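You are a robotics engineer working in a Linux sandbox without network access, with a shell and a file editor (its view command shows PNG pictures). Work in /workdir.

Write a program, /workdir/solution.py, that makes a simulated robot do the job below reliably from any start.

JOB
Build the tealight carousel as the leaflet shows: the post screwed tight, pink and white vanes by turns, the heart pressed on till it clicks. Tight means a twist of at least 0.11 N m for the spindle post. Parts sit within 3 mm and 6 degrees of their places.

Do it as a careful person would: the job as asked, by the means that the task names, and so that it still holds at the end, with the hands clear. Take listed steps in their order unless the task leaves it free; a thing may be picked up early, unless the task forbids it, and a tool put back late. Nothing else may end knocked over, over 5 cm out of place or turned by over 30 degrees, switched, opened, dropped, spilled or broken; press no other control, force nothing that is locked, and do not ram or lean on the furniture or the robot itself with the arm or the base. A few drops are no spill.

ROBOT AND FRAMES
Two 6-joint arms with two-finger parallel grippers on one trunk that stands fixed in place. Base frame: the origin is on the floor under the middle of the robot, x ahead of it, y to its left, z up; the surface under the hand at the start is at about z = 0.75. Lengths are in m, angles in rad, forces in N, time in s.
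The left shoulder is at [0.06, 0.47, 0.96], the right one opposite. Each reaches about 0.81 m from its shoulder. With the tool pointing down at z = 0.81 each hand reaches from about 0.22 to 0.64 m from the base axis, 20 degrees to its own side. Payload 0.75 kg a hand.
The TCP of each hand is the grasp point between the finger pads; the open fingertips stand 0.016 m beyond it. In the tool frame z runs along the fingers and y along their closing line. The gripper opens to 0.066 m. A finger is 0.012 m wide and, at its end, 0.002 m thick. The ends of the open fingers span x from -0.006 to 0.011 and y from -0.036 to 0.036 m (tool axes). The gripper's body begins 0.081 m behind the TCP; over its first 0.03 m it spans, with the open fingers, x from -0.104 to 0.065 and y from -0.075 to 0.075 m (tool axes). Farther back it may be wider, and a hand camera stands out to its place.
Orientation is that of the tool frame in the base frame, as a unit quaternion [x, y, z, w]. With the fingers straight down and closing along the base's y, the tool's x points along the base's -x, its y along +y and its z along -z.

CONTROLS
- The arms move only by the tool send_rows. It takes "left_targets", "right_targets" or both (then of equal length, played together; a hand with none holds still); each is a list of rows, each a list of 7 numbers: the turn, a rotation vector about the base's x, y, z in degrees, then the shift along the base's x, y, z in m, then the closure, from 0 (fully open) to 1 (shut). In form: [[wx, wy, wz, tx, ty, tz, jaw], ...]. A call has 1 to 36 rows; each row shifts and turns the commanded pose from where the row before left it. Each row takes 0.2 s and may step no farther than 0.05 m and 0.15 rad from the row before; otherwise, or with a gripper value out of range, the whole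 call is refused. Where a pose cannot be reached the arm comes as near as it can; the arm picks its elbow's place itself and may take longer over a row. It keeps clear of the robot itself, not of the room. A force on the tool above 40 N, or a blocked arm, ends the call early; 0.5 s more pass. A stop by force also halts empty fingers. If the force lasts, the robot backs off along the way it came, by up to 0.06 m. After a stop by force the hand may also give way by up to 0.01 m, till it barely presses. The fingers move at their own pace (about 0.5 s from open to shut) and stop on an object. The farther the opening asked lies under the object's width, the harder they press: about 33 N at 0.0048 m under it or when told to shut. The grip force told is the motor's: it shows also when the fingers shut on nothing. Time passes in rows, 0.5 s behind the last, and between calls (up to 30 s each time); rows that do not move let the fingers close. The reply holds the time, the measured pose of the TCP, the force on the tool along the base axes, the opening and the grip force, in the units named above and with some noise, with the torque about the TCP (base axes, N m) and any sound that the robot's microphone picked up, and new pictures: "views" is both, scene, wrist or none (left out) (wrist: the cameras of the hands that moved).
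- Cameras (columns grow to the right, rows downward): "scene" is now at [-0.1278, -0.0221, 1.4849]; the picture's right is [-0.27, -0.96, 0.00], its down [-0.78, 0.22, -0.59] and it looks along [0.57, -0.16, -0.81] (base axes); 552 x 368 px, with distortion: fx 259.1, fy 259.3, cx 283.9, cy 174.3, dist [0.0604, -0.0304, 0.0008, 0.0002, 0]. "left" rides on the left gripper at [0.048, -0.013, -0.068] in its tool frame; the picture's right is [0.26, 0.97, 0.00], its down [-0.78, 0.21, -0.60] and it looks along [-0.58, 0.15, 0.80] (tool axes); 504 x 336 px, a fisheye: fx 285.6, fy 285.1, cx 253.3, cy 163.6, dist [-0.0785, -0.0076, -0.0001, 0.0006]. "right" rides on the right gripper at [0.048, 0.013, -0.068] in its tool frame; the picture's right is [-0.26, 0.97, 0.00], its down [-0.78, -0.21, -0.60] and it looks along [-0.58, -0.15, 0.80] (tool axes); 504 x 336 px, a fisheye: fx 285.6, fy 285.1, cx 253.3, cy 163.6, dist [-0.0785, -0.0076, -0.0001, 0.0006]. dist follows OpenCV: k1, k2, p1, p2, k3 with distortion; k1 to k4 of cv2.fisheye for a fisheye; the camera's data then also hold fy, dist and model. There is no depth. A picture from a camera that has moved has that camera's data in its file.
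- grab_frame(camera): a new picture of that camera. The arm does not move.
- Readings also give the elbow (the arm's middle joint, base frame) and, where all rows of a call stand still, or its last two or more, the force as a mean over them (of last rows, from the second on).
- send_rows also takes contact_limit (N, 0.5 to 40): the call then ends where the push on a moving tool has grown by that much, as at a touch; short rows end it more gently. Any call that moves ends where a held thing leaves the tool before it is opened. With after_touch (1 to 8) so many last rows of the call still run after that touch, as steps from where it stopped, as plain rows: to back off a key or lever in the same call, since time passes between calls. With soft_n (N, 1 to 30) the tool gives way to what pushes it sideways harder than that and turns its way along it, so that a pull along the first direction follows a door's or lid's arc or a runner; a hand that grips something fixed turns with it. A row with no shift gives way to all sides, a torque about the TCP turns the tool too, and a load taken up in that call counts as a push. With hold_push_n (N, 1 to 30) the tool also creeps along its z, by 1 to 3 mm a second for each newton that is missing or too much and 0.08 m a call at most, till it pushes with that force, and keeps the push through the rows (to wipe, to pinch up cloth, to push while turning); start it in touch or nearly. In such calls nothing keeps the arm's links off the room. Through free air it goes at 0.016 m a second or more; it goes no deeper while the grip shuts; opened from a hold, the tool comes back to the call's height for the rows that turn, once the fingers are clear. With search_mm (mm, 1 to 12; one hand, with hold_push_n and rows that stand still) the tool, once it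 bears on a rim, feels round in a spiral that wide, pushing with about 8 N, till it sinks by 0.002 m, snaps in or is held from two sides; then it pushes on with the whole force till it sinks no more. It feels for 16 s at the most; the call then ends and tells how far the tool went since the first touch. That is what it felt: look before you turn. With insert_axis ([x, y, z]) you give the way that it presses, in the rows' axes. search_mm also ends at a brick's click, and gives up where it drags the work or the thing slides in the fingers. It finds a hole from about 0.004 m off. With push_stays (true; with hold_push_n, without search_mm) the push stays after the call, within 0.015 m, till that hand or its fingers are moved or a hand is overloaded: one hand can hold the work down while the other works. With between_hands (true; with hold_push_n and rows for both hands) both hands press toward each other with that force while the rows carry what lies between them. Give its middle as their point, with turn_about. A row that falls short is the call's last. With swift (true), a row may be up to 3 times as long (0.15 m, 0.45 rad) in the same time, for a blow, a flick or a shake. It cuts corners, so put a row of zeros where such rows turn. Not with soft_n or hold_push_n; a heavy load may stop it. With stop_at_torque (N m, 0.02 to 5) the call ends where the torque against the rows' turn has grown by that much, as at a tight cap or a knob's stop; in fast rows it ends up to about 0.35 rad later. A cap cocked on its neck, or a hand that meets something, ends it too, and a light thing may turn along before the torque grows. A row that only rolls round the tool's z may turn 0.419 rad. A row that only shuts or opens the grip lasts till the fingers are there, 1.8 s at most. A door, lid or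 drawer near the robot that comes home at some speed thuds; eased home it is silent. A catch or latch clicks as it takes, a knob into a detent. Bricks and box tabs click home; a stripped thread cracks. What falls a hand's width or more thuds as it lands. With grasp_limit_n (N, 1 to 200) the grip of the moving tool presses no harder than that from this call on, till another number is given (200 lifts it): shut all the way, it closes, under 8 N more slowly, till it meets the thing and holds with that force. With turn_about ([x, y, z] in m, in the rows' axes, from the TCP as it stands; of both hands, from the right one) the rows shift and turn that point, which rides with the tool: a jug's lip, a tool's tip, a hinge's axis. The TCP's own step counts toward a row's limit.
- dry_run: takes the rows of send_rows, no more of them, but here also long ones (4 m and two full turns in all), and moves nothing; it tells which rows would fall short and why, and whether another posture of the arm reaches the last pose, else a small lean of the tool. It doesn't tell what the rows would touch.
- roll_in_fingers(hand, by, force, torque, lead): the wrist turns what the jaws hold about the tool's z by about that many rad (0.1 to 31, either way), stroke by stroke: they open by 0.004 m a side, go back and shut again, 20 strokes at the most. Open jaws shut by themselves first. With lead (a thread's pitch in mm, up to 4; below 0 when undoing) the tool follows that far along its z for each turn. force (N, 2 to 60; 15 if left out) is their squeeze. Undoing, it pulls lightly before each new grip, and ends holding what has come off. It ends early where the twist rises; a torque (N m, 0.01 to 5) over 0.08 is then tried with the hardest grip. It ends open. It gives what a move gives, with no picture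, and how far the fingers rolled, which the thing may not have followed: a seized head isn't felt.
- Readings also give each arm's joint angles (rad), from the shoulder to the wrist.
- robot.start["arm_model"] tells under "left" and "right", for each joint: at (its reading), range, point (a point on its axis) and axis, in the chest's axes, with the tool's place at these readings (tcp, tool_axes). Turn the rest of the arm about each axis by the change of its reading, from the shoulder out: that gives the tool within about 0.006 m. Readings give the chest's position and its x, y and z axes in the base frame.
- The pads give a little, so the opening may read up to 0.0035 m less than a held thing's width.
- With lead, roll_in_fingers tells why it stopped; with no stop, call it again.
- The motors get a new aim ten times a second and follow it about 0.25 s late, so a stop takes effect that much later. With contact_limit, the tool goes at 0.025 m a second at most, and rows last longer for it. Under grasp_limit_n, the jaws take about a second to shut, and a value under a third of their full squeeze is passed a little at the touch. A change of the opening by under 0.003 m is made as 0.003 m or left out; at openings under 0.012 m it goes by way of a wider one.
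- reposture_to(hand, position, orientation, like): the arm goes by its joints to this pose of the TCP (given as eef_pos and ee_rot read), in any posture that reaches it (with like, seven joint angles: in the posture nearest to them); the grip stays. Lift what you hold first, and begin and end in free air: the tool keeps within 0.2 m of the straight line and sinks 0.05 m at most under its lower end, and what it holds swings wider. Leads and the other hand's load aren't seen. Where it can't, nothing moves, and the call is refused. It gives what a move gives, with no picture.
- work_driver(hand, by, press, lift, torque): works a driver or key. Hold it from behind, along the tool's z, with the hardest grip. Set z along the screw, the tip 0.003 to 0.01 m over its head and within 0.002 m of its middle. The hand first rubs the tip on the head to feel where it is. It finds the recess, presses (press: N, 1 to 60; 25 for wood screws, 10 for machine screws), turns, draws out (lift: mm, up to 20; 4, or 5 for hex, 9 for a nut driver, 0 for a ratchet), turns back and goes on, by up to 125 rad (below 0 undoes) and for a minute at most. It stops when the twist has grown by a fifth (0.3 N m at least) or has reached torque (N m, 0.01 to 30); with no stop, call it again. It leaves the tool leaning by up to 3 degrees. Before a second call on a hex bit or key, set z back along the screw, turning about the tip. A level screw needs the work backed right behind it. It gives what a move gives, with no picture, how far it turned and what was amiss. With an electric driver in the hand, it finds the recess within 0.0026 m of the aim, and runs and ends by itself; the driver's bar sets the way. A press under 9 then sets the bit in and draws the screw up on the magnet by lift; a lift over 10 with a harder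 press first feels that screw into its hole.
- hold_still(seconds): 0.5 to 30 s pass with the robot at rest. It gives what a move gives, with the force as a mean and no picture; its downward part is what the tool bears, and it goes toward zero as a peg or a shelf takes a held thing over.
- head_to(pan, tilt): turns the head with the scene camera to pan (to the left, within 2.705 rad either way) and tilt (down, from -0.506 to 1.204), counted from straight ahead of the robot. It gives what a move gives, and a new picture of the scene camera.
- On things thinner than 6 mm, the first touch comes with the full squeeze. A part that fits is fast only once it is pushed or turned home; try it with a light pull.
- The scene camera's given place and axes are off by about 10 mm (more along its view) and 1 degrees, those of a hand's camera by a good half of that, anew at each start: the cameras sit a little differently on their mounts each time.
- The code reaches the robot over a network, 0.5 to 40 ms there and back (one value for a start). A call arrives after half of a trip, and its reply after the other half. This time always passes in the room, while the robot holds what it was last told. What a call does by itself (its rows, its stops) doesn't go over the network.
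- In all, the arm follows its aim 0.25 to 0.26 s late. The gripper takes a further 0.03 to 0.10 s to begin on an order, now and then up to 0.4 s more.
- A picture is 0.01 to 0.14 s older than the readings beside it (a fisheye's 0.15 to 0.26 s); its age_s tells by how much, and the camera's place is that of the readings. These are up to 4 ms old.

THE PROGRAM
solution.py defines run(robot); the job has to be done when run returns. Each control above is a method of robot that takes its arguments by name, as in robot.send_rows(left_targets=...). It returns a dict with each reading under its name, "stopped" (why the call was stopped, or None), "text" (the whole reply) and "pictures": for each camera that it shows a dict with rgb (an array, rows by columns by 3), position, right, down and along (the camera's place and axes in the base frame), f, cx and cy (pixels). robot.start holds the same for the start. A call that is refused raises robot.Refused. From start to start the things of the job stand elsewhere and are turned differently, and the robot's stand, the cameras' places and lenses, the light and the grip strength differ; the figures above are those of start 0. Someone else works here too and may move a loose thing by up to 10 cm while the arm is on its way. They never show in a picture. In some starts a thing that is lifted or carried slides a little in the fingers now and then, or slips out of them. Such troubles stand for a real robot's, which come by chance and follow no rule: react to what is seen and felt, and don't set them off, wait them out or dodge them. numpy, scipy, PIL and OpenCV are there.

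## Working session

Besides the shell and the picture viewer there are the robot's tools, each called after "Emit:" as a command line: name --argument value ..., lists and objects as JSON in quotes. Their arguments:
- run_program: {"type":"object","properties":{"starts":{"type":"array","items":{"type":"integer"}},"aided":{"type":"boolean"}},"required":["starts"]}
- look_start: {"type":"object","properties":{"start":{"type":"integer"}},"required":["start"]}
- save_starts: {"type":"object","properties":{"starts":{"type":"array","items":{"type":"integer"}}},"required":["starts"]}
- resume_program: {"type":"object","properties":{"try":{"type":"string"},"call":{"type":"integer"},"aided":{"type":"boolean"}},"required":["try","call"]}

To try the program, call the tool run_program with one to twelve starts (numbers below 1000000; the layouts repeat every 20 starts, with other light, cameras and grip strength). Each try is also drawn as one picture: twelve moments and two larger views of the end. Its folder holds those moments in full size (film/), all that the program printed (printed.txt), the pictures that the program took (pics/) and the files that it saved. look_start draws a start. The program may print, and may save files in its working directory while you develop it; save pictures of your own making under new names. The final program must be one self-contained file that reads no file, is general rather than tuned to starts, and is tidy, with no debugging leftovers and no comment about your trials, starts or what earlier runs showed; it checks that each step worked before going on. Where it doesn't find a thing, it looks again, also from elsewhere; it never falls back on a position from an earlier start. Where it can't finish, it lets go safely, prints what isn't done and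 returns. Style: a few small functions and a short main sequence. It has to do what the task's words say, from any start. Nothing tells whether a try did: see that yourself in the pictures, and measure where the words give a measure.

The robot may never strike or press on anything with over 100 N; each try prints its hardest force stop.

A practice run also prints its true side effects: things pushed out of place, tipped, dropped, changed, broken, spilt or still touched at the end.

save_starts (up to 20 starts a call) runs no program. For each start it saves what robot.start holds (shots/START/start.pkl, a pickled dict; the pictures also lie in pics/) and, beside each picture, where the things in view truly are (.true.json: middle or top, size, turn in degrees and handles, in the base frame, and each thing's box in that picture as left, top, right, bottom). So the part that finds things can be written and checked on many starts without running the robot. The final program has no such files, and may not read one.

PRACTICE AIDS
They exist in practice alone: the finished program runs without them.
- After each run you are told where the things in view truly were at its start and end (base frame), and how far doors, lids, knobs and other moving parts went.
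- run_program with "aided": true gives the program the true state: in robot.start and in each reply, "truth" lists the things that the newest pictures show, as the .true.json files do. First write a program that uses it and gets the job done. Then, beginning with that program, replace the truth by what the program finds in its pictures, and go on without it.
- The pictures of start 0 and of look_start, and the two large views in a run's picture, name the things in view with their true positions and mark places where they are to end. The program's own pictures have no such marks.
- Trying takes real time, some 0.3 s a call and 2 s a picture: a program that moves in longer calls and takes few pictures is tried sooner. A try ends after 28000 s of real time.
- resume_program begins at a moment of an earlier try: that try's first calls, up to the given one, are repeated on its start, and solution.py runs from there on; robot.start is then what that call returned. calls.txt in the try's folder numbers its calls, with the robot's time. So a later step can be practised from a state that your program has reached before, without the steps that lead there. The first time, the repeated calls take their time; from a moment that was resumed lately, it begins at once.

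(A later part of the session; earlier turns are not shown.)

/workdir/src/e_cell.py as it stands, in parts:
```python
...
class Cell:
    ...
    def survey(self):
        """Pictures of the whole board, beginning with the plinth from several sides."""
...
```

Emit:
run_program --starts '[20,21,22,23,24,25,26,27,28,29]' --aided true

```text
start 20: the program ran to its end; ended at 84 s after 39 calls; force stops 0; side effects: none; picture: runs/013_start20/film.png
truly, at the start (base frame, m): pink tealight middle [0.386, 0.081, 0.77], turned -117.0 degrees; pink tealight middle [0.346, -0.031, 0.77], turned -105.0 degrees; pink tealight middle [0.318, -0.108, 0.77], turned -34.0 degrees; pink tealight middle [0.305, -0.192, 0.77], turned 0.0 degrees; rotor hub middle [0.543, -0.379, 0.768], turned -10.0 degrees; pink vane middle [0.459, -0.179, 0.77], turned -10.0 degrees; white vane middle [0.552, 0.16, 0.77], turned 55.0 degrees; pink vane middle [0.456, 0.167, 0.78], turned 0.0 degrees; white vane middle [0.515, -0.29, 0.77], turned 7.0 degrees; pink vane middle [0.449, -0.438, 0.766], turned -162.0 degrees; white vane middle [0.501, 0.248, 0.77], turned 149.0 degrees; spindle post middle [0.58, 0.085, 0.828], turned -90.0 degrees; heart finial middle [0.378, -0.389, 0.767], turned -99.0 degrees; carousel kit board middle [0.47, -0.065, 0.764], turned -90.0 degrees; carousel plinth middle [0.49, -0.065, 0.775], turned -90.0 degrees
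truly, at the end (base frame, m): pink tealight middle [0.386, 0.081, 0.77], turned -117.0 degrees; pink tealight middle [0.346, -0.031, 0.77], turned -105.0 degrees; pink tealight middle [0.318, -0.108, 0.77], turned -34.0 degrees; pink tealight middle [0.305, -0.192, 0.77], turned 0.0 degrees; rotor hub middle [0.543, -0.379, 0.768], turned -10.0 degrees; pink vane middle [0.459, -0.179, 0.77], turned -10.0 degrees; white vane middle [0.552, 0.16, 0.77], turned 55.0 degrees; pink vane middle [0.456, 0.167, 0.78], turned 0.0 degrees; white vane middle [0.515, -0.29, 0.77], turned 7.0 degrees; pink vane middle [0.449, -0.438, 0.766], turned -162.0 degrees; white vane middle [0.501, 0.248, 0.77], turned 149.0 degrees; spindle post middle [0.58, 0.085, 0.828], turned -90.0 degrees; heart finial middle [0.378, -0.389, 0.767], turned -99.0 degrees; carousel plinth middle [0.49, -0.065, 0.775], turned -90.0 degrees; carousel kit board middle [0.47, -0.065, 0.764], turned -90.0 degrees; carousel leaflet middle [0.789, -0.062, 0.883], turned -93.0 degrees

start 21: the program ran to its end; ended at 83 s after 39 calls; force stops 0; side effects: none; picture: runs/013_start21/film.png
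truly, at the start (base frame, m): pink tealight middle [0.353, 0.184, 0.77], turned -138.0 degrees; pink tealight middle [0.387, 0.061, 0.77], turned -32.0 degrees; pink tealight middle [0.375, -0.016, 0.77], turned 121.0 degrees; pink tealight middle [0.335, -0.115, 0.766], turned -76.0 degrees; rotor hub middle [0.394, -0.226, 0.768], turned -92.0 degrees; pink vane middle [0.54, -0.14, 0.77], turned 167.0 degrees; white vane middle [0.508, 0.171, 0.77], turned -157.0 degrees; pink vane middle [0.539, 0.346, 0.77], turned 68.0 degrees; white vane middle [0.506, -0.197, 0.78], turned 0.0 degrees; pink vane middle [0.528, -0.288, 0.766], turned -132.0 degrees; white vane middle [0.431, 0.377, 0.77], turned -156.0 degrees; spindle post middle [0.63, 0.185, 0.828], turned -90.0 degrees; heart finial middle [0.665, -0.281, 0.767], turned 36.0 degrees; carousel kit board middle [0.52, 0.035, 0.764], turned -90.0 degrees; carousel plinth middle [0.54, 0.035, 0.775], turned -90.0 degrees
truly, at the end (base frame, m): pink tealight middle [0.353, 0.184, 0.77], turned -138.0 degrees; pink tealight middle [0.387, 0.061, 0.77], turned -32.0 degrees; pink tealight middle [0.375, -0.016, 0.77], turned 121.0 degrees; pink tealight middle [0.335, -0.115, 0.766], turned -76.0 degrees; rotor hub middle [0.394, -0.226, 0.768], turned -92.0 degrees; pink vane middle [0.54, -0.14, 0.77], turned 167.0 degrees; white vane middle [0.508, 0.171, 0.77], turned -157.0 degrees; pink vane middle [0.539, 0.346, 0.77], turned 68.0 degrees; white vane middle [0.506, -0.197, 0.78], turned 0.0 degrees; pink vane middle [0.528, -0.288, 0.766], turned -132.0 degrees; white vane middle [0.431, 0.377, 0.77], turned -156.0 degrees; spindle post middle [0.63, 0.185, 0.828], turned -90.0 degrees; heart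 finial middle [0.665, -0.281, 0.767], turned 36.0 degrees; carousel plinth middle [0.54, 0.035, 0.775], turned -90.0 degrees; carousel kit board middle [0.52, 0.035, 0.764], turned -90.0 degrees; carousel leaflet middle [0.83, 0.009, 0.883], turned -94.0 degrees

start 22: the program ran to its end; ended at 85 s after 39 calls; force stops 0; side effects: none; picture: runs/013_start22/film.png
truly, at the start (base frame, m): pink tealight middle [0.386, 0.167, 0.77], turned 127.0 degrees; pink tealight middle [0.321, 0.097, 0.77], turned 47.0 degrees; pink tealight middle [0.308, -0.006, 0.77], turned -117.0 degrees; pink tealight middle [0.334, -0.153, 0.77], turned 81.0 degrees; rotor hub middle [0.646, -0.256, 0.767], turned 55.0 degrees; pink vane middle [0.448, -0.106, 0.77], turned 151.0 degrees; white vane middle [0.478, 0.155, 0.77], turned 169.0 degrees; pink vane middle [0.417, 0.296, 0.769], turned -169.0 degrees; white vane middle [0.456, -0.197, 0.78], turned 0.0 degrees; pink vane middle [0.524, -0.292, 0.77], turned -119.0 degrees; white vane middle [0.554, 0.342, 0.77], turned -139.0 degrees; spindle post middle [0.58, 0.185, 0.828], turned -90.0 degrees; heart finial middle [0.328, -0.07, 0.767], turned -169.0 degrees; carousel kit board middle [0.47, 0.035, 0.764], turned -90.0 degrees; carousel plinth middle [0.49, 0.035, 0.775], turned -90.0 degrees
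truly, at the end (base frame, m): pink tealight middle [0.386, 0.167, 0.77], turned 127.0 degrees; pink tealight middle [0.321, 0.097, 0.77], turned 47.0 degrees; pink tealight middle [0.308, -0.006, 0.77], turned -117.0 degrees; pink tealight middle [0.334, -0.153, 0.77], turned 81.0 degrees; rotor hub middle [0.646, -0.256, 0.767], turned 55.0 degrees; pink vane middle [0.448, -0.106, 0.77], turned 151.0 degrees; white vane middle [0.478, 0.155, 0.77], turned 169.0 degrees; pink vane middle [0.417, 0.296, 0.769], turned -169.0 degrees; white vane middle [0.456, -0.197, 0.78], turned 0.0 degrees; pink vane middle [0.524, -0.292, 0.77], turned -119.0 degrees; white vane middle [0.554, 0.342, 0.77], turned -139.0 degrees; spindle post middle [0.58, 0.185, 0.828], turned -90.0 degrees; heart finial middle [0.328, -0.07, 0.767], turned -169.0 degrees; carousel plinth middle [0.49, 0.035, 0.775], turned -90.0 degrees; carousel kit board middle [0.47, 0.035, 0.764], turned -90.0 degrees; carousel leaflet middle [0.776, 0.098, 0.883], turned -91.0 degrees

start 23: the program ran to its end; ended at 85 s after 39 calls; force stops 0; side effects: none; picture: runs/013_start23/film.png
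truly, at the start (base frame, m): pink tealight middle [0.357, 0.12, 0.77], turned 18.0 degrees; pink tealight middle [0.402, 0.058, 0.77], turned 22.0 degrees; pink tealight middle [0.341, -0.093, 0.768], turned 79.0 degrees; pink tealight middle [0.351, -0.152, 0.77], turned -109.0 degrees; rotor hub middle [0.605, -0.346, 0.768], turned -105.0 degrees; pink vane middle [0.573, -0.143, 0.77], turned -33.0 degrees; white vane middle [0.552, 0.143, 0.77], turned -26.0 degrees; pink vane middle [0.513, 0.235, 0.77], turned -36.0 degrees; white vane middle [0.506, -0.247, 0.78], turned 0.0 degrees; pink vane middle [0.488, -0.367, 0.77], turned -168.0 degrees; white vane middle [0.603, 0.29, 0.77], turned -94.0 degrees; spindle post middle [0.63, 0.135, 0.828], turned -90.0 degrees; heart finial middle [0.428, -0.183, 0.767], turned 176.0 degrees; carousel kit board middle [0.52, -0.015, 0.764], turned -90.0 degrees; carousel plinth middle [0.54, -0.015, 0.775], turned -90.0 degrees
truly, at the end (base frame, m): pink tealight middle [0.357, 0.12, 0.77], turned 18.0 degrees; pink tealight middle [0.402, 0.058, 0.77], turned 22.0 degrees; pink tealight middle [0.341, -0.093, 0.768], turned 79.0 degrees; pink tealight middle [0.351, -0.152, 0.77], turned -109.0 degrees; rotor hub middle [0.605, -0.346, 0.768], turned -105.0 degrees; pink vane middle [0.573, -0.143, 0.77], turned -33.0 degrees; white vane middle [0.552, 0.143, 0.77], turned -26.0 degrees; pink vane middle [0.513, 0.235, 0.77], turned -36.0 degrees; white vane middle [0.506, -0.247, 0.78], turned 0.0 degrees; pink vane middle [0.488, -0.367, 0.77], turned -168.0 degrees; white vane middle [0.603, 0.29, 0.77], turned -94.0 degrees; spindle post middle [0.63, 0.135, 0.828], turned -90.0 degrees; heart finial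 middle [0.428, -0.183, 0.767], turned 176.0 degrees; carousel plinth middle [0.54, -0.015, 0.775], turned -90.0 degrees; carousel kit board middle [0.52, -0.015, 0.764], turned -90.0 degrees; carousel leaflet middle [0.832, 0.028, 0.883], turned -92.0 degrees

start 24: the program ran to its end; ended at 86 s after 39 calls; force stops 0; side effects: none; picture: runs/013_start24/film.png
truly, at the start (base frame, m): pink tealight middle [0.334, 0.235, 0.77], turned -172.0 degrees; pink tealight middle [0.333, 0.152, 0.77], turned -169.0 degrees; pink tealight middle [0.309, 0.037, 0.77], turned 23.0 degrees; pink tealight middle [0.313, -0.032, 0.77], turned -48.0 degrees; rotor hub middle [0.557, -0.218, 0.768], turned -90.0 degrees; pink vane middle [0.493, -0.063, 0.77], turned 37.0 degrees; white vane middle [0.511, 0.235, 0.77], turned -158.0 degrees; pink vane middle [0.459, 0.323, 0.775], turned 164.0 degrees; white vane middle [0.456, -0.147, 0.78], turned 0.0 degrees; pink vane middle [0.375, -0.248, 0.766], turned 55.0 degrees; white vane middle [0.574, 0.337, 0.77], turned -75.0 degrees; spindle post middle [0.58, 0.235, 0.828], turned -90.0 degrees; heart finial middle [0.353, -0.128, 0.767], turned -156.0 degrees; carousel kit board middle [0.47, 0.085, 0.764], turned -90.0 degrees; carousel plinth middle [0.49, 0.085, 0.775], turned -90.0 degrees
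truly, at the end (base frame, m): pink tealight middle [0.334, 0.235, 0.77], turned -172.0 degrees; pink tealight middle [0.333, 0.152, 0.77], turned -169.0 degrees; pink tealight middle [0.309, 0.037, 0.77], turned 23.0 degrees; pink tealight middle [0.313, -0.032, 0.77], turned -48.0 degrees; rotor hub middle [0.557, -0.218, 0.768], turned -90.0 degrees; pink vane middle [0.493, -0.063, 0.77], turned 37.0 degrees; white vane middle [0.511, 0.235, 0.77], turned -158.0 degrees; pink vane middle [0.459, 0.323, 0.775], turned 164.0 degrees; white vane middle [0.456, -0.147, 0.78], turned 0.0 degrees; pink vane middle [0.375, -0.248, 0.766], turned 55.0 degrees; white vane middle [0.574, 0.337, 0.77], turned -75.0 degrees; spindle post middle [0.58, 0.235, 0.828], turned -90.0 degrees; heart finial middle [0.353, -0.128, 0.767], turned -156.0 degrees; carousel plinth middle [0.49, 0.085, 0.775], turned -90.0 degrees; carousel kit board middle [0.47, 0.085, 0.764], turned -90.0 degrees; carousel leaflet middle [0.76, 0.144, 0.883], turned -90.0 degrees

start 25: the program ran to its end; ended at 83 s after 39 calls; force stops 0; side effects: none; picture: runs/013_start25/film.png
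truly, at the start (base frame, m): pink tealight middle [0.339, 0.154, 0.77], turned 87.0 degrees; pink tealight middle [0.35, 0.08, 0.77], turned -90.0 degrees; pink tealight middle [0.317, 0.015, 0.77], turned -30.0 degrees; pink tealight middle [0.309, -0.126, 0.77], turned -156.0 degrees; rotor hub middle [0.57, -0.294, 0.768], turned -153.0 degrees; pink vane middle [0.537, -0.124, 0.77], turned -5.0 degrees; white vane middle [0.437, 0.179, 0.77], turned 8.0 degrees; pink vane middle [0.456, 0.267, 0.78], turned 0.0 degrees; white vane middle [0.456, -0.197, 0.78], turned 0.0 degrees; pink vane middle [0.375, -0.263, 0.77], turned -112.0 degrees; white vane middle [0.558, 0.322, 0.77], turned -165.0 degrees; spindle post middle [0.58, 0.185, 0.828], turned -90.0 degrees; heart finial middle [0.467, -0.107, 0.767], turned -94.0 degrees; carousel plinth middle [0.49, 0.035, 0.775], turned -90.0 degrees; carousel kit board middle [0.47, 0.035, 0.764], turned -90.0 degrees; carousel leaflet middle [0.761, 0.004, 0.883], turned -91.0 degrees
truly, at the end (base frame, m): pink tealight middle [0.339, 0.154, 0.77], turned 87.0 degrees; pink tealight middle [0.35, 0.08, 0.77], turned -90.0 degrees; pink tealight middle [0.317, 0.015, 0.77], turned -30.0 degrees; pink tealight middle [0.309, -0.126, 0.77], turned -156.0 degrees; rotor hub middle [0.57, -0.294, 0.768], turned -153.0 degrees; pink vane middle [0.537, -0.124, 0.77], turned -5.0 degrees; white vane middle [0.437, 0.179, 0.77], turned 8.0 degrees; pink vane middle [0.456, 0.267, 0.78], turned 0.0 degrees; white vane middle [0.456, -0.197, 0.78], turned 0.0 degrees; pink vane middle [0.375, -0.263, 0.77], turned -112.0 degrees; white vane middle [0.558, 0.322, 0.77], turned -165.0 degrees; spindle post middle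 [0.58, 0.185, 0.828], turned -90.0 degrees; heart finial middle [0.467, -0.107, 0.767], turned -94.0 degrees; carousel plinth middle [0.49, 0.035, 0.775], turned -90.0 degrees; carousel kit board middle [0.47, 0.035, 0.764], turned -90.0 degrees; carousel leaflet middle [0.761, 0.004, 0.883], turned -91.0 degrees

start 26: the program ran to its end; ended at 85 s after 39 calls; force stops 0; side effects: none; picture: runs/013_start26/film.png
truly, at the start (base frame, m): pink tealight middle [0.36, 0.165, 0.77], turned -49.0 degrees; pink tealight middle [0.33, 0.075, 0.77], turned 123.0 degrees; pink tealight middle [0.329, 0.008, 0.77], turned 30.0 degrees; pink tealight middle [0.359, -0.069, 0.77], turned 23.0 degrees; rotor hub middle [0.58, -0.301, 0.768], turned -13.0 degrees; pink vane middle [0.47, -0.103, 0.77], turned -172.0 degrees; white vane middle [0.402, 0.234, 0.77], turned 8.0 degrees; pink vane middle [0.551, 0.31, 0.77], turned 85.0 degrees; white vane middle [0.456, -0.197, 0.78], turned 0.0 degrees; pink vane middle [0.481, -0.29, 0.77], turned 86.0 degrees; white vane middle [0.468, 0.36, 0.77], turned -48.0 degrees; spindle post middle [0.58, 0.185, 0.828], turned -90.0 degrees; heart finial middle [0.623, 0.11, 0.767], turned 38.0 degrees; carousel kit board middle [0.47, 0.035, 0.764], turned -90.0 degrees; carousel plinth middle [0.49, 0.035, 0.775], turned -90.0 degrees
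truly, at the end (base frame, m): pink tealight middle [0.36, 0.165, 0.77], turned -49.0 degrees; pink tealight middle [0.33, 0.075, 0.77], turned 123.0 degrees; pink tealight middle [0.329, 0.008, 0.77], turned 30.0 degrees; pink tealight middle [0.359, -0.069, 0.77], turned 23.0 degrees; rotor hub middle [0.58, -0.301, 0.768], turned -13.0 degrees; pink vane middle [0.47, -0.103, 0.77], turned -172.0 degrees; white vane middle [0.402, 0.234, 0.77], turned 8.0 degrees; pink vane middle [0.551, 0.31, 0.77], turned 85.0 degrees; white vane middle [0.456, -0.197, 0.78], turned 0.0 degrees; pink vane middle [0.481, -0.29, 0.77], turned 86.0 degrees; white vane middle [0.468, 0.36, 0.77], turned -48.0 degrees; spindle post middle [0.58, 0.185, 0.828], turned -90.0 degrees; heart finial middle [0.623, 0.11, 0.767], turned 38.0 degrees; carousel plinth middle [0.49, 0.035, 0.775], turned -90.0 degrees; carousel kit board middle [0.47, 0.035, 0.764], turned -90.0 degrees; carousel leaflet middle [0.775, 0.021, 0.883], turned -94.0 degrees

start 27: the program ran to its end; ended at 82 s after 39 calls; force stops 0; side effects: none; picture: runs/013_start27/film.png
truly, at the start (base frame, m): pink tealight middle [0.418, 0.132, 0.77], turned -114.0 degrees; pink tealight middle [0.416, 0.004, 0.77], turned -76.0 degrees; pink tealight middle [0.394, -0.097, 0.77], turned 113.0 degrees; pink tealight middle [0.415, -0.176, 0.77], turned -60.0 degrees; rotor hub middle [0.64, -0.189, 0.768], turned -146.0 degrees; pink vane middle [0.506, -0.185, 0.78], turned 0.0 degrees; white vane middle [0.501, 0.108, 0.77], turned -173.0 degrees; pink vane middle [0.506, 0.217, 0.78], turned 0.0 degrees; white vane middle [0.506, -0.247, 0.78], turned 0.0 degrees; pink vane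 middle [0.546, -0.368, 0.764], turned -114.0 degrees; white vane middle [0.555, 0.342, 0.764], turned 117.0 degrees; spindle post middle [0.63, 0.135, 0.828], turned -90.0 degrees; heart finial middle [0.425, -0.264, 0.767], turned 114.0 degrees; carousel kit board middle [0.52, -0.015, 0.764], turned -90.0 degrees; carousel plinth middle [0.54, -0.015, 0.775], turned -90.0 degrees
truly, at the end (base frame, m): pink tealight middle [0.418, 0.132, 0.77], turned -114.0 degrees; pink tealight middle [0.416, 0.004, 0.77], turned -76.0 degrees; pink tealight middle [0.394, -0.097, 0.77], turned 113.0 degrees; pink tealight middle [0.415, -0.176, 0.77], turned -60.0 degrees; rotor hub middle [0.64, -0.189, 0.768], turned -146.0 degrees; pink vane middle [0.506, -0.185, 0.78], turned 0.0 degrees; white vane middle [0.501, 0.108, 0.77], turned -173.0 degrees; pink vane middle [0.506, 0.217, 0.78], turned 0.0 degrees; white vane middle [0.506, -0.247, 0.78], turned 0.0 degrees; pink vane middle [0.546, -0.368, 0.764], turned -114.0 degrees; white vane middle [0.555, 0.342, 0.764], turned 117.0 degrees; spindle post middle [0.63, 0.135, 0.828], turned -90.0 degrees; heart finial middle [0.425, -0.264, 0.767], turned 114.0 degrees; carousel plinth middle [0.54, -0.015, 0.775], turned -90.0 degrees; carousel kit board middle [0.52, -0.015, 0.764], turned -90.0 degrees; carousel leaflet middle [0.818, -0.041, 0.883], turned -86.0 degrees

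start 28: the program ran to its end; ended at 84 s after 39 calls; force stops 0; side effects: none; picture: runs/013_start28/film.png
truly, at the start (base frame, m): pink tealight middle [0.411, 0.025, 0.77], turned -55.0 degrees; pink tealight middle [0.337, 0.002, 0.767], turned 177.0 degrees; pink tealight middle [0.334, -0.085, 0.766], turned -61.0 degrees; pink tealight middle [0.377, -0.198, 0.77], turned -168.0 degrees; rotor hub middle [0.695, -0.372, 0.767], turned -113.0 degrees; pink vane middle [0.506, -0.235, 0.78], turned 0.0 degrees; white vane middle [0.55, 0.126, 0.77], turned -35.0 degrees; pink vane middle [0.567, 0.192, 0.77], turned -172.0 degrees; white vane middle [0.581, -0.306, 0.766], turned -95.0 degrees; pink vane middle [0.458, -0.389, 0.766], turned -161.0 degrees; white vane middle [0.565, 0.299, 0.763], turned 32.0 degrees; spindle post middle [0.63, 0.085, 0.828], turned -90.0 degrees; heart finial middle [0.563, -0.187, 0.767], turned 84.0 degrees; carousel kit board middle [0.52, -0.065, 0.764], turned -90.0 degrees; carousel plinth middle [0.54, -0.065, 0.775], turned -90.0 degrees
truly, at the end (base frame, m): pink tealight middle [0.411, 0.025, 0.77], turned -55.0 degrees; pink tealight middle [0.337, 0.002, 0.767], turned 177.0 degrees; pink tealight middle [0.334, -0.085, 0.766], turned -61.0 degrees; pink tealight middle [0.377, -0.198, 0.77], turned -168.0 degrees; rotor hub middle [0.695, -0.372, 0.767], turned -113.0 degrees; pink vane middle [0.506, -0.235, 0.78], turned 0.0 degrees; white vane middle [0.55, 0.126, 0.77], turned -35.0 degrees; pink vane middle [0.567, 0.192, 0.77], turned -172.0 degrees; white vane middle [0.581, -0.306, 0.766], turned -95.0 degrees; pink vane middle [0.458, -0.389, 0.766], turned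 -161.0 degrees; white vane middle [0.565, 0.299, 0.763], turned 32.0 degrees; spindle post middle [0.63, 0.085, 0.828], turned -90.0 degrees; heart finial middle [0.563, -0.187, 0.767], turned 84.0 degrees; carousel plinth middle [0.54, -0.065, 0.775], turned -90.0 degrees; carousel kit board middle [0.52, -0.065, 0.764], turned -90.0 degrees; carousel leaflet middle [0.819, -0.08, 0.883], turned -90.0 degrees

start 29: the program ran to its end; ended at 86 s after 39 calls; force stops 0; side effects: none; picture: runs/013_start29/film.png
truly, at the start (base frame, m): pink tealight middle [0.368, 0.193, 0.77], turned -169.0 degrees; pink tealight middle [0.35, 0.13, 0.77], turned -90.0 degrees; pink tealight middle [0.338, 0.013, 0.77], turned 79.0 degrees; pink tealight middle [0.317, -0.067, 0.77], turned -89.0 degrees; rotor hub middle [0.544, -0.065, 0.768], turned -9.0 degrees; pink vane middle [0.456, -0.085, 0.78], turned 0.0 degrees; white vane middle [0.456, 0.255, 0.78], turned 0.0 degrees; pink vane middle [0.455, 0.333, 0.766], turned -43.0 degrees; white vane middle [0.456, -0.147, 0.78], turned 0.0 degrees; pink vane middle [0.404, -0.219, 0.775], turned -34.0 degrees; white vane middle [0.483, 0.48, 0.761], turned -32.0 degrees; spindle post middle [0.58, 0.235, 0.828], turned -90.0 degrees; heart finial middle [0.599, -0.249, 0.767], turned 25.0 degrees; carousel kit board middle [0.47, 0.085, 0.764], turned -90.0 degrees; carousel plinth middle [0.49, 0.085, 0.775], turned -90.0 degrees
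truly, at the end (base frame, m): pink tealight middle [0.368, 0.193, 0.77], turned -169.0 degrees; pink tealight middle [0.35, 0.13, 0.77], turned -90.0 degrees; pink tealight middle [0.338, 0.013, 0.77], turned 79.0 degrees; pink tealight middle [0.317, -0.067, 0.77], turned -89.0 degrees; rotor hub middle [0.544, -0.065, 0.768], turned -9.0 degrees; pink vane middle [0.456, -0.085, 0.78], turned 0.0 degrees; white vane middle [0.456, 0.255, 0.78], turned 0.0 degrees; pink vane middle [0.455, 0.333, 0.766], turned -43.0 degrees; white vane middle [0.456, -0.147, 0.78], turned 0.0 degrees; pink vane middle [0.404, -0.219, 0.775], turned -34.0 degrees; white vane middle [0.483, 0.48, 0.761], turned -32.0 degrees; spindle post middle [0.58, 0.235, 0.828], turned -90.0 degrees; heart finial middle [0.599, -0.249, 0.767], turned 25.0 degrees; carousel plinth middle [0.49, 0.085, 0.775], turned -90.0 degrees; carousel kit board middle [0.47, 0.085, 0.764], turned -90.0 degrees; carousel leaflet middle [0.78, 0.019, 0.883], turned -86.0 degrees
```

Emit:
run_program --starts '[30,31,32,33,34,35,36,37,38,39]' --aided true

```text
start 30: the program ran to its end; ended at 82 s after 39 calls; force stops 0; side effects: none; picture: runs/014_start30/film.png
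truly, at the start (base frame, m): pink tealight middle [0.349, 0.154, 0.77], turned -52.0 degrees; pink tealight middle [0.35, 0.08, 0.77], turned -90.0 degrees; pink tealight middle [0.356, -0.038, 0.77], turned -54.0 degrees; pink tealight middle [0.321, -0.147, 0.77], turned 171.0 degrees; rotor hub middle [0.576, -0.125, 0.768], turned -57.0 degrees; pink vane middle [0.456, -0.135, 0.78], turned 0.0 degrees; white vane middle [0.456, 0.205, 0.78], turned 0.0 degrees; pink vane middle [0.456, 0.267, 0.78], turned 0.0 degrees; white vane middle [0.446, -0.287, 0.77], turned -114.0 degrees; pink vane middle [0.549, -0.321, 0.77], turned 162.0 degrees; white vane middle [0.508, 0.35, 0.77], turned 74.0 degrees; spindle post middle [0.58, 0.185, 0.828], turned -90.0 degrees; heart finial middle [0.622, -0.197, 0.767], turned -69.0 degrees; carousel kit board middle [0.47, 0.035, 0.764], turned -90.0 degrees; carousel plinth middle [0.49, 0.035, 0.775], turned -90.0 degrees
truly, at the end (base frame, m): pink tealight middle [0.349, 0.154, 0.77], turned -52.0 degrees; pink tealight middle [0.35, 0.08, 0.77], turned -90.0 degrees; pink tealight middle [0.356, -0.038, 0.77], turned -54.0 degrees; pink tealight middle [0.321, -0.147, 0.77], turned 171.0 degrees; rotor hub middle [0.576, -0.125, 0.768], turned -57.0 degrees; pink vane middle [0.456, -0.135, 0.78], turned 0.0 degrees; white vane middle [0.456, 0.205, 0.78], turned 0.0 degrees; pink vane middle [0.456, 0.267, 0.78], turned 0.0 degrees; white vane middle [0.446, -0.287, 0.77], turned -114.0 degrees; pink vane middle [0.549, -0.321, 0.77], turned 162.0 degrees; white vane middle [0.508, 0.35, 0.77], turned 74.0 degrees; spindle post middle [0.58, 0.185, 0.828], turned -90.0 degrees; heart finial middle [0.622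, -0.197, 0.767], turned -69.0 degrees; carousel plinth middle [0.49, 0.035, 0.775], turned -90.0 degrees; carousel kit board middle [0.47, 0.035, 0.764], turned -90.0 degrees; carousel leaflet middle [0.781, -0.036, 0.883], turned -83.0 degrees

start 31: the program ran to its end; ended at 83 s after 39 calls; force stops 0; side effects: none; picture: runs/014_start31/film.png
truly, at the start (base frame, m): pink tealight middle [0.287, 0.051, 0.767], turned 155.0 degrees; pink tealight middle [0.35, 0.03, 0.77], turned -90.0 degrees; pink tealight middle [0.313, -0.038, 0.77], turned 101.0 degrees; pink tealight middle [0.334, -0.222, 0.77], turned 84.0 degrees; rotor hub middle [0.552, -0.179, 0.768], turned -40.0 degrees; pink vane middle [0.427, -0.131, 0.77], turned 19.0 degrees; white vane middle [0.465, 0.125, 0.77], turned -149.0 degrees; pink vane middle [0.456, 0.217, 0.78], turned 0.0 degrees; white vane middle [0.421, -0.266, 0.778], turned -26.0 degrees; pink vane middle [0.395, -0.359, 0.77], turned 42.0 degrees; white vane middle [0.4, 0.306, 0.77], turned 179.0 degrees; spindle post middle [0.58, 0.135, 0.828], turned -90.0 degrees; heart finial middle [0.528, -0.287, 0.767], turned 28.0 degrees; carousel kit board middle [0.47, -0.015, 0.764], turned -90.0 degrees; carousel plinth middle [0.49, -0.015, 0.775], turned -90.0 degrees; carousel leaflet middle [0.781, -0.06, 0.883], turned -90.0 degrees
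truly, at the end (base frame, m): pink tealight middle [0.287, 0.051, 0.767], turned 155.0 degrees; pink tealight middle [0.35, 0.03, 0.77], turned -90.0 degrees; pink tealight middle [0.313, -0.038, 0.77], turned 101.0 degrees; pink tealight middle [0.334, -0.222, 0.77], turned 84.0 degrees; rotor hub middle [0.552, -0.179, 0.768], turned -40.0 degrees; pink vane middle [0.427, -0.131, 0.77], turned 19.0 degrees; white vane middle [0.465, 0.125, 0.77], turned -149.0 degrees; pink vane middle [0.456, 0.217, 0.78], turned 0.0 degrees; white vane middle [0.421, -0.266, 0.778], turned -26.0 degrees; pink vane middle [0.395, -0.359, 0.77], turned 42.0 degrees; white vane middle [0.4, 0.306, 0.77], turned 179.0 degrees; spindle post middle [0.58, 0.135, 0.828], turned -90.0 degrees; heart finial middle [0.528, -0.287, 0.767], turned 28.0 degrees; carousel plinth middle [0.49, -0.015, 0.775], turned -90.0 degrees; carousel kit board middle [0.47, -0.015, 0.764], turned -90.0 degrees; carousel leaflet middle [0.781, -0.06, 0.883], turned -90.0 degrees

start 32: the program ran to its end; ended at 81 s after 39 calls; force stops 0; side effects: none; picture: runs/014_start32/film.png
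truly, at the start (base frame, m): pink tealight middle [0.336, 0.075, 0.77], turned 42.0 degrees; pink tealight middle [0.319, -0.02, 0.77], turned 57.0 degrees; pink tealight middle [0.294, -0.163, 0.769], turned 141.0 degrees; pink tealight middle [0.361, -0.254, 0.77], turned -69.0 degrees; rotor hub middle [0.552, -0.22, 0.768], turned 172.0 degrees; pink vane middle [0.456, -0.235, 0.78], turned 0.0 degrees; white vane middle [0.479, 0.078, 0.77], turned -81.0 degrees; pink vane middle [0.456, 0.167, 0.78], turned 0.0 degrees; white vane middle [0.502, -0.298, 0.77], turned -4.0 degrees; pink vane middle [0.444, -0.438, 0.764], turned -17.0 degrees; white vane middle [0.467, 0.257, 0.77], turned 66.0 degrees; spindle post middle [0.58, 0.085, 0.828], turned -90.0 degrees; heart finial middle [0.349, -0.35, 0.767], turned 167.0 degrees; carousel kit board middle [0.47, -0.065, 0.764], turned -90.0 degrees; carousel plinth middle [0.49, -0.065, 0.775], turned -90.0 degrees; carousel leaflet middle [0.761, -0.062, 0.883], turned -92.0 degrees
truly, at the end (base frame, m): pink tealight middle [0.336, 0.075, 0.77], turned 42.0 degrees; pink tealight middle [0.319, -0.02, 0.77], turned 57.0 degrees; pink tealight middle [0.294, -0.163, 0.769], turned 141.0 degrees; pink tealight middle [0.361, -0.254, 0.77], turned -69.0 degrees; rotor hub middle [0.552, -0.22, 0.768], turned 172.0 degrees; pink vane middle [0.456, -0.235, 0.78], turned 0.0 degrees; white vane middle [0.479, 0.078, 0.77], turned -81.0 degrees; pink vane middle [0.456, 0.167, 0.78], turned 0.0 degrees; white vane middle [0.502, -0.298, 0.77], turned -4.0 degrees; pink vane middle [0.444, -0.438, 0.764], turned -17.0 degrees; white vane middle [0.467, 0.257, 0.77], turned 66.0 degrees; spindle post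 middle [0.58, 0.085, 0.828], turned -90.0 degrees; heart finial middle [0.349, -0.35, 0.767], turned 167.0 degrees; carousel plinth middle [0.49, -0.065, 0.775], turned -90.0 degrees; carousel kit board middle [0.47, -0.065, 0.764], turned -90.0 degrees; carousel leaflet middle [0.761, -0.062, 0.883], turned -92.0 degrees

start 33: the program ran to its end; ended at 84 s after 39 calls; force stops 0; side effects: none; picture: runs/014_start33/film.png
truly, at the start (base frame, m): pink tealight middle [0.34, 0.119, 0.767], turned -4.0 degrees; pink tealight middle [0.376, 0.036, 0.77], turned -68.0 degrees; pink tealight middle [0.334, -0.059, 0.766], turned -124.0 degrees; pink tealight middle [0.337, -0.198, 0.767], turned 155.0 degrees; rotor hub middle [0.598, -0.374, 0.768], turned -53.0 degrees; pink vane middle [0.506, -0.185, 0.78], turned 0.0 degrees; white vane middle [0.493, 0.129, 0.766], turned 4.0 degrees; pink vane middle [0.409, 0.197, 0.77], turned -164.0 degrees; white vane middle [0.409, -0.225, 0.77], turned 105.0 degrees; pink vane middle [0.417, -0.332, 0.77], turned 115.0 degrees; white vane middle [0.561, 0.259, 0.77], turned -91.0 degrees; spindle post middle [0.63, 0.135, 0.828], turned -90.0 degrees; heart finial middle [0.577, -0.28, 0.767], turned -13.0 degrees; carousel kit board middle [0.52, -0.015, 0.764], turned -90.0 degrees; carousel plinth middle [0.54, -0.015, 0.775], turned -90.0 degrees
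truly, at the end (base frame, m): pink tealight middle [0.34, 0.119, 0.767], turned -4.0 degrees; pink tealight middle [0.376, 0.036, 0.77], turned -68.0 degrees; pink tealight middle [0.334, -0.059, 0.766], turned -124.0 degrees; pink tealight middle [0.337, -0.198, 0.767], turned 155.0 degrees; rotor hub middle [0.598, -0.374, 0.768], turned -53.0 degrees; pink vane middle [0.506, -0.185, 0.78], turned 0.0 degrees; white vane middle [0.493, 0.129, 0.766], turned 4.0 degrees; pink vane middle [0.409, 0.197, 0.77], turned -164.0 degrees; white vane middle [0.409, -0.225, 0.77], turned 105.0 degrees; pink vane middle [0.417, -0.332, 0.77], turned 115.0 degrees; white vane middle [0.561, 0.259, 0.77], turned -91.0 degrees; spindle post middle [0.63, 0.135, 0.828], turned -90.0 degrees; heart finial middle [0.577, -0.28, 0.767], turned -13.0 degrees; carousel plinth middle [0.54, -0.015, 0.775], turned -90.0 degrees; carousel kit board middle [0.52, -0.015, 0.764], turned -90.0 degrees; carousel leaflet middle [0.823, -0.071, 0.883], turned -91.0 degrees

start 34: the program ran to its end; ended at 83 s after 39 calls; force stops 0; side effects: none; picture: runs/014_start34/film.png
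truly, at the start (base frame, m): pink tealight middle [0.35, 0.12, 0.77], turned -90.0 degrees; pink tealight middle [0.29, 0.08, 0.767], turned -172.0 degrees; pink tealight middle [0.292, -0.074, 0.768], turned 50.0 degrees; pink tealight middle [0.381, -0.145, 0.77], turned 83.0 degrees; rotor hub middle [0.636, -0.33, 0.768], turned -70.0 degrees; pink vane middle [0.479, -0.131, 0.77], turned 1.0 degrees; white vane middle [0.515, 0.137, 0.77], turned 73.0 degrees; pink vane middle [0.456, 0.217, 0.78], turned 0.0 degrees; white vane middle [0.507, -0.249, 0.766], turned -24.0 degrees; pink vane middle [0.477, -0.337, 0.766], turned 93.0 degrees; white vane middle [0.554, 0.295, 0.77], turned -23.0 degrees; spindle post middle [0.58, 0.135, 0.828], turned -90.0 degrees; heart finial middle [0.624, -0.156, 0.767], turned -35.0 degrees; carousel plinth middle [0.49, -0.015, 0.775], turned -90.0 degrees; carousel kit board middle [0.47, -0.015, 0.764], turned -90.0 degrees
truly, at the end (base frame, m): pink tealight middle [0.35, 0.12, 0.77], turned -90.0 degrees; pink tealight middle [0.29, 0.08, 0.767], turned -172.0 degrees; pink tealight middle [0.292, -0.074, 0.768], turned 50.0 degrees; pink tealight middle [0.381, -0.145, 0.77], turned 83.0 degrees; rotor hub middle [0.636, -0.33, 0.768], turned -70.0 degrees; pink vane middle [0.479, -0.131, 0.77], turned 1.0 degrees; white vane middle [0.515, 0.137, 0.77], turned 73.0 degrees; pink vane middle [0.456, 0.217, 0.78], turned 0.0 degrees; white vane middle [0.507, -0.249, 0.766], turned -24.0 degrees; pink vane middle [0.477, -0.337, 0.766], turned 93.0 degrees; white vane middle [0.554, 0.295, 0.77], turned -23.0 degrees; spindle post middle [0.58, 0.135, 0.828], turned -90.0 degrees; heart finial middle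 [0.624, -0.156, 0.767], turned -35.0 degrees; carousel plinth middle [0.49, -0.015, 0.775], turned -90.0 degrees; carousel kit board middle [0.47, -0.015, 0.764], turned -90.0 degrees; carousel leaflet middle [0.777, 0.018, 0.883], turned -94.0 degrees

start 35: the program ran to its end; ended at 85 s after 39 calls; force stops 0; side effects: none; picture: runs/014_start35/film.png
truly, at the start (base frame, m): pink tealight middle [0.4, 0.17, 0.77], turned -90.0 degrees; pink tealight middle [0.381, 0.068, 0.77], turned 126.0 degrees; pink tealight middle [0.398, -0.04, 0.77], turned 174.0 degrees; pink tealight middle [0.336, -0.086, 0.766], turned -18.0 degrees; rotor hub middle [0.63, -0.115, 0.768], turned -90.0 degrees; pink vane middle [0.506, -0.135, 0.78], turned 0.0 degrees; white vane middle [0.506, 0.205, 0.78], turned 0.0 degrees; pink vane middle [0.506, 0.267, 0.78], turned 0.0 degrees; white vane middle [0.506, -0.197, 0.78], turned 0.0 degrees; pink vane middle [0.551, -0.272, 0.77], turned 55.0 degrees; white vane middle [0.591, 0.345, 0.77], turned -119.0 degrees; spindle post middle [0.63, 0.185, 0.828], turned -90.0 degrees; heart finial middle [0.396, -0.149, 0.767], turned -60.0 degrees; carousel kit board middle [0.52, 0.035, 0.764], turned -90.0 degrees; carousel plinth middle [0.54, 0.035, 0.775], turned -90.0 degrees
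truly, at the end (base frame, m): pink tealight middle [0.4, 0.17, 0.77], turned -90.0 degrees; pink tealight middle [0.381, 0.068, 0.77], turned 126.0 degrees; pink tealight middle [0.398, -0.04, 0.77], turned 174.0 degrees; pink tealight middle [0.336, -0.086, 0.766], turned -18.0 degrees; rotor hub middle [0.63, -0.115, 0.768], turned -90.0 degrees; pink vane middle [0.506, -0.135, 0.78], turned 0.0 degrees; white vane middle [0.506, 0.205, 0.78], turned 0.0 degrees; pink vane middle [0.506, 0.267, 0.78], turned 0.0 degrees; white vane middle [0.506, -0.197, 0.78], turned 0.0 degrees; pink vane middle [0.551, -0.272, 0.77], turned 55.0 degrees; white vane middle [0.591, 0.345, 0.77], turned -119.0 degrees; spindle post middle [0.63, 0.185, 0.828], turned -90.0 degrees; heart finial middle [0.396, -0.149, 0.767], turned -60.0 degrees; carousel plinth middle [0.54, 0.035, 0.775], turned -90.0 degrees; carousel kit board middle [0.52, 0.035, 0.764], turned -90.0 degrees; carousel leaflet middle [0.821, -0.042, 0.883], turned -96.0 degrees

start 36: the program ran to its end; ended at 85 s after 39 calls; force stops 0; side effects: none; picture: runs/014_start36/film.png
truly, at the start (base frame, m): pink tealight middle [0.323, 0.235, 0.77], turned -117.0 degrees; pink tealight middle [0.32, 0.162, 0.77], turned -49.0 degrees; pink tealight middle [0.324, 0.012, 0.77], turned 56.0 degrees; pink tealight middle [0.291, -0.066, 0.768], turned -62.0 degrees; rotor hub middle [0.62, -0.245, 0.768], turned -134.0 degrees; pink vane middle [0.456, -0.085, 0.78], turned 0.0 degrees; white vane middle [0.456, 0.255, 0.78], turned 0.0 degrees; pink vane middle [0.456, 0.317, 0.78], turned 0.0 degrees; white vane middle [0.456, -0.147, 0.78], turned 0.0 degrees; pink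 vane middle [0.363, -0.18, 0.77], turned 87.0 degrees; white vane middle [0.539, 0.391, 0.77], turned 108.0 degrees; spindle post middle [0.58, 0.235, 0.828], turned -90.0 degrees; heart finial middle [0.603, 0.121, 0.767], turned 30.0 degrees; carousel plinth middle [0.49, 0.085, 0.775], turned -90.0 degrees; carousel kit board middle [0.47, 0.085, 0.764], turned -90.0 degrees
truly, at the end (base frame, m): pink tealight middle [0.323, 0.235, 0.77], turned -117.0 degrees; pink tealight middle [0.32, 0.162, 0.77], turned -49.0 degrees; pink tealight middle [0.324, 0.012, 0.77], turned 56.0 degrees; pink tealight middle [0.291, -0.066, 0.768], turned -62.0 degrees; rotor hub middle [0.62, -0.245, 0.768], turned -134.0 degrees; pink vane middle [0.456, -0.085, 0.78], turned 0.0 degrees; white vane middle [0.456, 0.255, 0.78], turned 0.0 degrees; pink vane middle [0.456, 0.317, 0.78], turned 0.0 degrees; white vane middle [0.456, -0.147, 0.78], turned 0.0 degrees; pink vane middle [0.363, -0.18, 0.77], turned 87.0 degrees; white vane middle [0.539, 0.391, 0.77], turned 108.0 degrees; spindle post middle [0.58, 0.235, 0.828], turned -90.0 degrees; heart finial middle [0.603, 0.121, 0.767], turned 30.0 degrees; carousel plinth middle [0.49, 0.085, 0.775], turned -90.0 degrees; carousel kit board middle [0.47, 0.085, 0.764], turned -90.0 degrees; carousel leaflet middle [0.792, 0.134, 0.883], turned -91.0 degrees

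start 37: the program ran to its end; ended at 85 s after 39 calls; force stops 0; side effects: none; picture: runs/014_start37/film.png
truly, at the start (base frame, m): pink tealight middle [0.359, 0.185, 0.77], turned 73.0 degrees; pink tealight middle [0.35, 0.13, 0.77], turned -90.0 degrees; pink tealight middle [0.302, 0.029, 0.77], turned 5.0 degrees; pink tealight middle [0.293, -0.032, 0.768], turned 71.0 degrees; rotor hub middle [0.572, -0.094, 0.768], turned -87.0 degrees; pink vane middle [0.456, -0.085, 0.78], turned 0.0 degrees; white vane middle [0.456, 0.242, 0.775], turned 142.0 degrees; pink vane middle [0.499, 0.317, 0.77], turned 175.0 degrees; white vane middle [0.427, -0.141, 0.776], turned 175.0 degrees; pink vane middle [0.456, -0.209, 0.78], turned 0.0 degrees; white vane middle [0.437, 0.456, 0.761], turned 98.0 degrees; spindle post middle [0.58, 0.235, 0.828], turned -90.0 degrees; heart finial middle [0.613, 0.113, 0.767], turned 114.0 degrees; carousel plinth middle [0.49, 0.085, 0.775], turned -90.0 degrees; carousel kit board middle [0.47, 0.085, 0.764], turned -90.0 degrees
truly, at the end (base frame, m): pink tealight middle [0.359, 0.185, 0.77], turned 73.0 degrees; pink tealight middle [0.35, 0.13, 0.77], turned -90.0 degrees; pink tealight middle [0.302, 0.029, 0.77], turned 5.0 degrees; pink tealight middle [0.293, -0.032, 0.768], turned 71.0 degrees; rotor hub middle [0.572, -0.094, 0.768], turned -87.0 degrees; pink vane middle [0.456, -0.085, 0.78], turned 0.0 degrees; white vane middle [0.456, 0.242, 0.775], turned 142.0 degrees; pink vane middle [0.499, 0.317, 0.77], turned 175.0 degrees; white vane middle [0.427, -0.141, 0.776], turned 175.0 degrees; pink vane middle [0.456, -0.209, 0.78], turned 0.0 degrees; white vane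 middle [0.437, 0.456, 0.761], turned 98.0 degrees; spindle post middle [0.58, 0.235, 0.828], turned -90.0 degrees; heart finial middle [0.613, 0.113, 0.767], turned 114.0 degrees; carousel plinth middle [0.49, 0.085, 0.775], turned -90.0 degrees; carousel kit board middle [0.47, 0.085, 0.764], turned -90.0 degrees; carousel leaflet middle [0.785, 0.064, 0.883], turned -92.0 degrees

start 38: the program ran to its end; ended at 83 s after 39 calls; force stops 0; side effects: none; picture: runs/014_start38/film.png
truly, at the start (base frame, m): pink tealight middle [0.289, 0.137, 0.767], turned 178.0 degrees; pink tealight middle [0.347, 0.048, 0.77], turned -91.0 degrees; pink tealight middle [0.366, -0.097, 0.77], turned -129.0 degrees; pink tealight middle [0.287, -0.17, 0.767], turned -12.0 degrees; rotor hub middle [0.329, -0.267, 0.768], turned -5.0 degrees; pink vane middle [0.456, -0.185, 0.78], turned 0.0 degrees; white vane middle [0.483, 0.13, 0.77], turned -159.0 degrees; pink vane middle [0.456, 0.217, 0.78], turned 0.0 degrees; white vane middle [0.456, -0.247, 0.78], turned 0.0 degrees; pink vane middle [0.528, -0.351, 0.766], turned -95.0 degrees; white vane middle [0.433, 0.36, 0.761], turned -40.0 degrees; spindle post middle [0.58, 0.135, 0.828], turned -90.0 degrees; heart finial middle [0.516, -0.126, 0.767], turned 148.0 degrees; carousel plinth middle [0.49, -0.015, 0.775], turned -90.0 degrees; carousel kit board middle [0.47, -0.015, 0.764], turned -90.0 degrees
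truly, at the end (base frame, m): pink tealight middle [0.289, 0.137, 0.767], turned 178.0 degrees; pink tealight middle [0.347, 0.048, 0.77], turned -91.0 degrees; pink tealight middle [0.366, -0.097, 0.77], turned -129.0 degrees; pink tealight middle [0.287, -0.17, 0.767], turned -12.0 degrees; rotor hub middle [0.329, -0.267, 0.768], turned -5.0 degrees; pink vane middle [0.456, -0.185, 0.78], turned 0.0 degrees; white vane middle [0.483, 0.13, 0.77], turned -159.0 degrees; pink vane middle [0.456, 0.217, 0.78], turned 0.0 degrees; white vane middle [0.456, -0.247, 0.78], turned 0.0 degrees; pink vane middle [0.528, -0.351, 0.766], turned -95.0 degrees; white vane middle [0.433, 0.36, 0.761], turned -40.0 degrees; spindle post middle [0.58, 0.135, 0.828], turned -90.0 degrees; heart finial middle [0.516, -0.126, 0.767], turned 148.0 degrees; carousel plinth middle [0.49, -0.015, 0.775], turned -90.0 degrees; carousel kit board middle [0.47, -0.015, 0.764], turned -90.0 degrees; carousel leaflet middle [0.788, -0.046, 0.883], turned -99.0 degrees

start 39: the program ran to its end; ended at 83 s after 39 calls; force stops 0; side effects: none; picture: runs/014_start39/film.png
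truly, at the start (base frame, m): pink tealight middle [0.287, 0.187, 0.767], turned -88.0 degrees; pink tealight middle [0.339, 0.092, 0.77], turned -67.0 degrees; pink tealight middle [0.35, -0.01, 0.77], turned -90.0 degrees; pink tealight middle [0.288, -0.027, 0.767], turned -4.0 degrees; rotor hub middle [0.58, -0.115, 0.768], turned -90.0 degrees; pink vane middle [0.444, -0.115, 0.77], turned -26.0 degrees; white vane middle [0.514, 0.189, 0.77], turned -25.0 degrees; pink vane middle [0.456, 0.267, 0.78], turned 0.0 degrees; white vane middle [0.456, -0.197, 0.78], turned 0.0 degrees; pink vane middle [0.395, -0.288, 0.765], turned -98.0 degrees; white vane middle [0.41, 0.368, 0.771], turned -167.0 degrees; spindle post middle [0.58, 0.185, 0.828], turned -90.0 degrees; heart finial middle [0.316, -0.145, 0.767], turned 18.0 degrees; carousel kit board middle [0.47, 0.035, 0.764], turned -90.0 degrees; carousel plinth middle [0.49, 0.035, 0.775], turned -90.0 degrees
truly, at the end (base frame, m): pink tealight middle [0.287, 0.187, 0.767], turned -88.0 degrees; pink tealight middle [0.339, 0.092, 0.77], turned -67.0 degrees; pink tealight middle [0.35, -0.01, 0.77], turned -90.0 degrees; pink tealight middle [0.288, -0.027, 0.767], turned -4.0 degrees; rotor hub middle [0.58, -0.115, 0.768], turned -90.0 degrees; pink vane middle [0.444, -0.115, 0.77], turned -26.0 degrees; white vane middle [0.514, 0.189, 0.77], turned -25.0 degrees; pink vane middle [0.456, 0.267, 0.78], turned 0.0 degrees; white vane middle [0.456, -0.197, 0.78], turned 0.0 degrees; pink vane middle [0.395, -0.288, 0.765], turned -98.0 degrees; white vane middle [0.41, 0.368, 0.771], turned -167.0 degrees; spindle post middle [0.58, 0.185, 0.828], turned -90.0 degrees; heart finial middle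 [0.316, -0.145, 0.767], turned 18.0 degrees; carousel plinth middle [0.49, 0.035, 0.775], turned -90.0 degrees; carousel kit board middle [0.47, 0.035, 0.764], turned -90.0 degrees; carousel leaflet middle [0.774, 0.108, 0.883], turned -88.0 degrees
```

```bash
cd /workdir; grep -h time runs/013_start2[0-3]/log.txt; grep -v swing runs/013_start23/log.txt | cut -c1-150
```

```text
time 127.04423022270203 5.397924752
time 104.03577876091003 5.081219593
time 111.21254301071167 4.819955092
time 114.54689955711365 7.273559941
[0.543 0.009 0.759] -1.5000000000000002
left 0.83 949 [ -4.5 -25.8  -0.3 -11.3   1.    4.3] [ 0.   -0.19  0.13  0.23  0.5   1.04  0.   -0.01  0.   -0.    0.    0.  ] [ 0.    0.    0.   -0.01
left 0.9 1363 [ 1.8  3.1  0.2  4.1 -6.6  3.8] [-0.   -0.28  0.09  1.25  0.63 -1.67  0.    0.01  0.01 -0.02  0.06  0.  ] [-0.05 -0.04 -0.02 -0.09  0.1 
left 0.77 1081 [ 1.3  2.4 -0.8 10.9  2.2  2.5] [-0.01  0.04  0.15  1.78  0.13 -2.47 -0.   -0.03 -0.01  0.3   0.11 -0.  ] [-0.02 -0.12 -0.01 -0.3   0.0
left 0.81 1306 [ 0.5  0.2  0.2  0.1 -1.1  0.2] [-0.    0.14  0.12  1.75  0.19 -2.38 -0.   -0.04 -0.02  0.26  0.02 -0.  ] [-0.03 -0.02 -0.02 -0.02  0.1
left 0.91 359 [-0.7  0.4 -1.8  0.4  1.8 -0.4] [-0.   -0.18 -0.04  1.73  0.23 -2.43 -0.    0.   -0.01  0.05  0.01 -0.  ] [ 0.02 -0.11  0.09 -0.   -0.2 
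left 0.81 256 [-1.1 -1.8  1.2 -4.5  2.3 -0.8] [-0.   -0.22 -0.41  1.82  0.34 -2.47 -0.   -0.01 -0.   -0.4   0.05 -0.  ] [ 0.14  0.26  0.15  0.38 -0.42
left 0.88 449 [ 0.2  0.1 -0.5  0.5  0.2  0.9] [-0.   -0.22 -0.41  1.78  0.37 -2.46 -0.   -0.02 -0.   -0.37  0.04 -0.  ] [ 0.04  0.09  0.14 -0.03 -0.15
left 0.87 656 [ 0.2 -0.   0.1 -0.1 -0.4 -0. ] [-0.   -0.21 -0.43  1.78  0.39 -2.47 -0.   -0.02 -0.01 -0.37  0.02 -0.  ] [-0.06  0.05  0.02  0.07  0.17
left 0.94 572 [ 0.1 -0.2  0.1  0.2 -0.1  0.1] [-0.   -0.19 -0.49  1.78  0.38 -2.46 -0.   -0.02  0.01 -0.37  0.03 -0.  ] [-0.06  0.13 -0.05  0.04  0.16
right 0.14 1380 [ 40.3  12.3  -7.3 -53.2  67.1 129.1] [-0. -0. -0. -0. -0. -0. -0. -0. -0. -0. -0. -0.] [-0. -0. -0. -0. -0. -0.]
right 0.17 1046 [ 44.9   7.2   3.3  25.   17.1 123.2] [0. 0. 0. 0. 0. 0. 0. 0. 0. 0. 0. 0.] [0. 0. 0. 0. 0. 0.]
right 0.11 1453 [ 46.2  13.1  -6.8  10.9  21.  104.3] [0. 0. 0. 0. 0. 0. 0. 0. 0. 0. 0. 0.] [-0. -0. -0. -0. -0. -0.]
right 0.18 1348 [ 39.5   3.8   1.4 -17.7  87.8 -78.8] [0. 0. 0. 0. 0. 0. 0. 0. 0. 0. 0. 0.] [0. 0. 0. 0. 0. 0.]
right 0.76 439 [  5.2 -17.4   2.1 -19.3 -83.4  66.1] [ 0.   -0.11 -0.19  3.92  3.58  2.85  0.   -0.   -0.01 -0.01 -0.01  0.  ] [ 0.    0.    0.01 -0. 
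right 0.73 305 [ 1.2  7.2  3.9  5.3 -6.4  8. ] [-0.    1.01 -2.59  3.49  4.95  1.69 -0.    0.03 -0.09 -0.42 -0.01 -0.  ] [ 0.09 -0.1  -0.01 -0.16 -0.0
right 0.75 424 [-2.   0.7 -0.4  1.5  3.9  1.3] [-0.    0.91 -1.59  3.37  4.37  1.29 -0.   -0.02 -0.15 -0.46 -0.41 -0.  ] [ 0.25 -0.09  0.02 -0.31 -0.4
right 0.8 754 [-2.1  1.4  0.6  3.1 -0.8 -0.7] [-0.01 -0.22 -0.4   3.39  4.18  0.72 -0.    0.03 -0.11 -0.95 -0.24 -0.  ] [ 0.36 -0.15 -0.12 -0.42 -0.61
right 0.81 608 [-0.3  0.6  0.2  0.1  0.7  0.2] [-0.01 -0.2  -0.4   3.48  4.07  0.58 -0.    0.03 -0.09 -0.87 -0.2  -0.  ] [ 0.22 -0.17 -0.09 -0.24 -0.4
time 114.54689955711365 7.273559941
```

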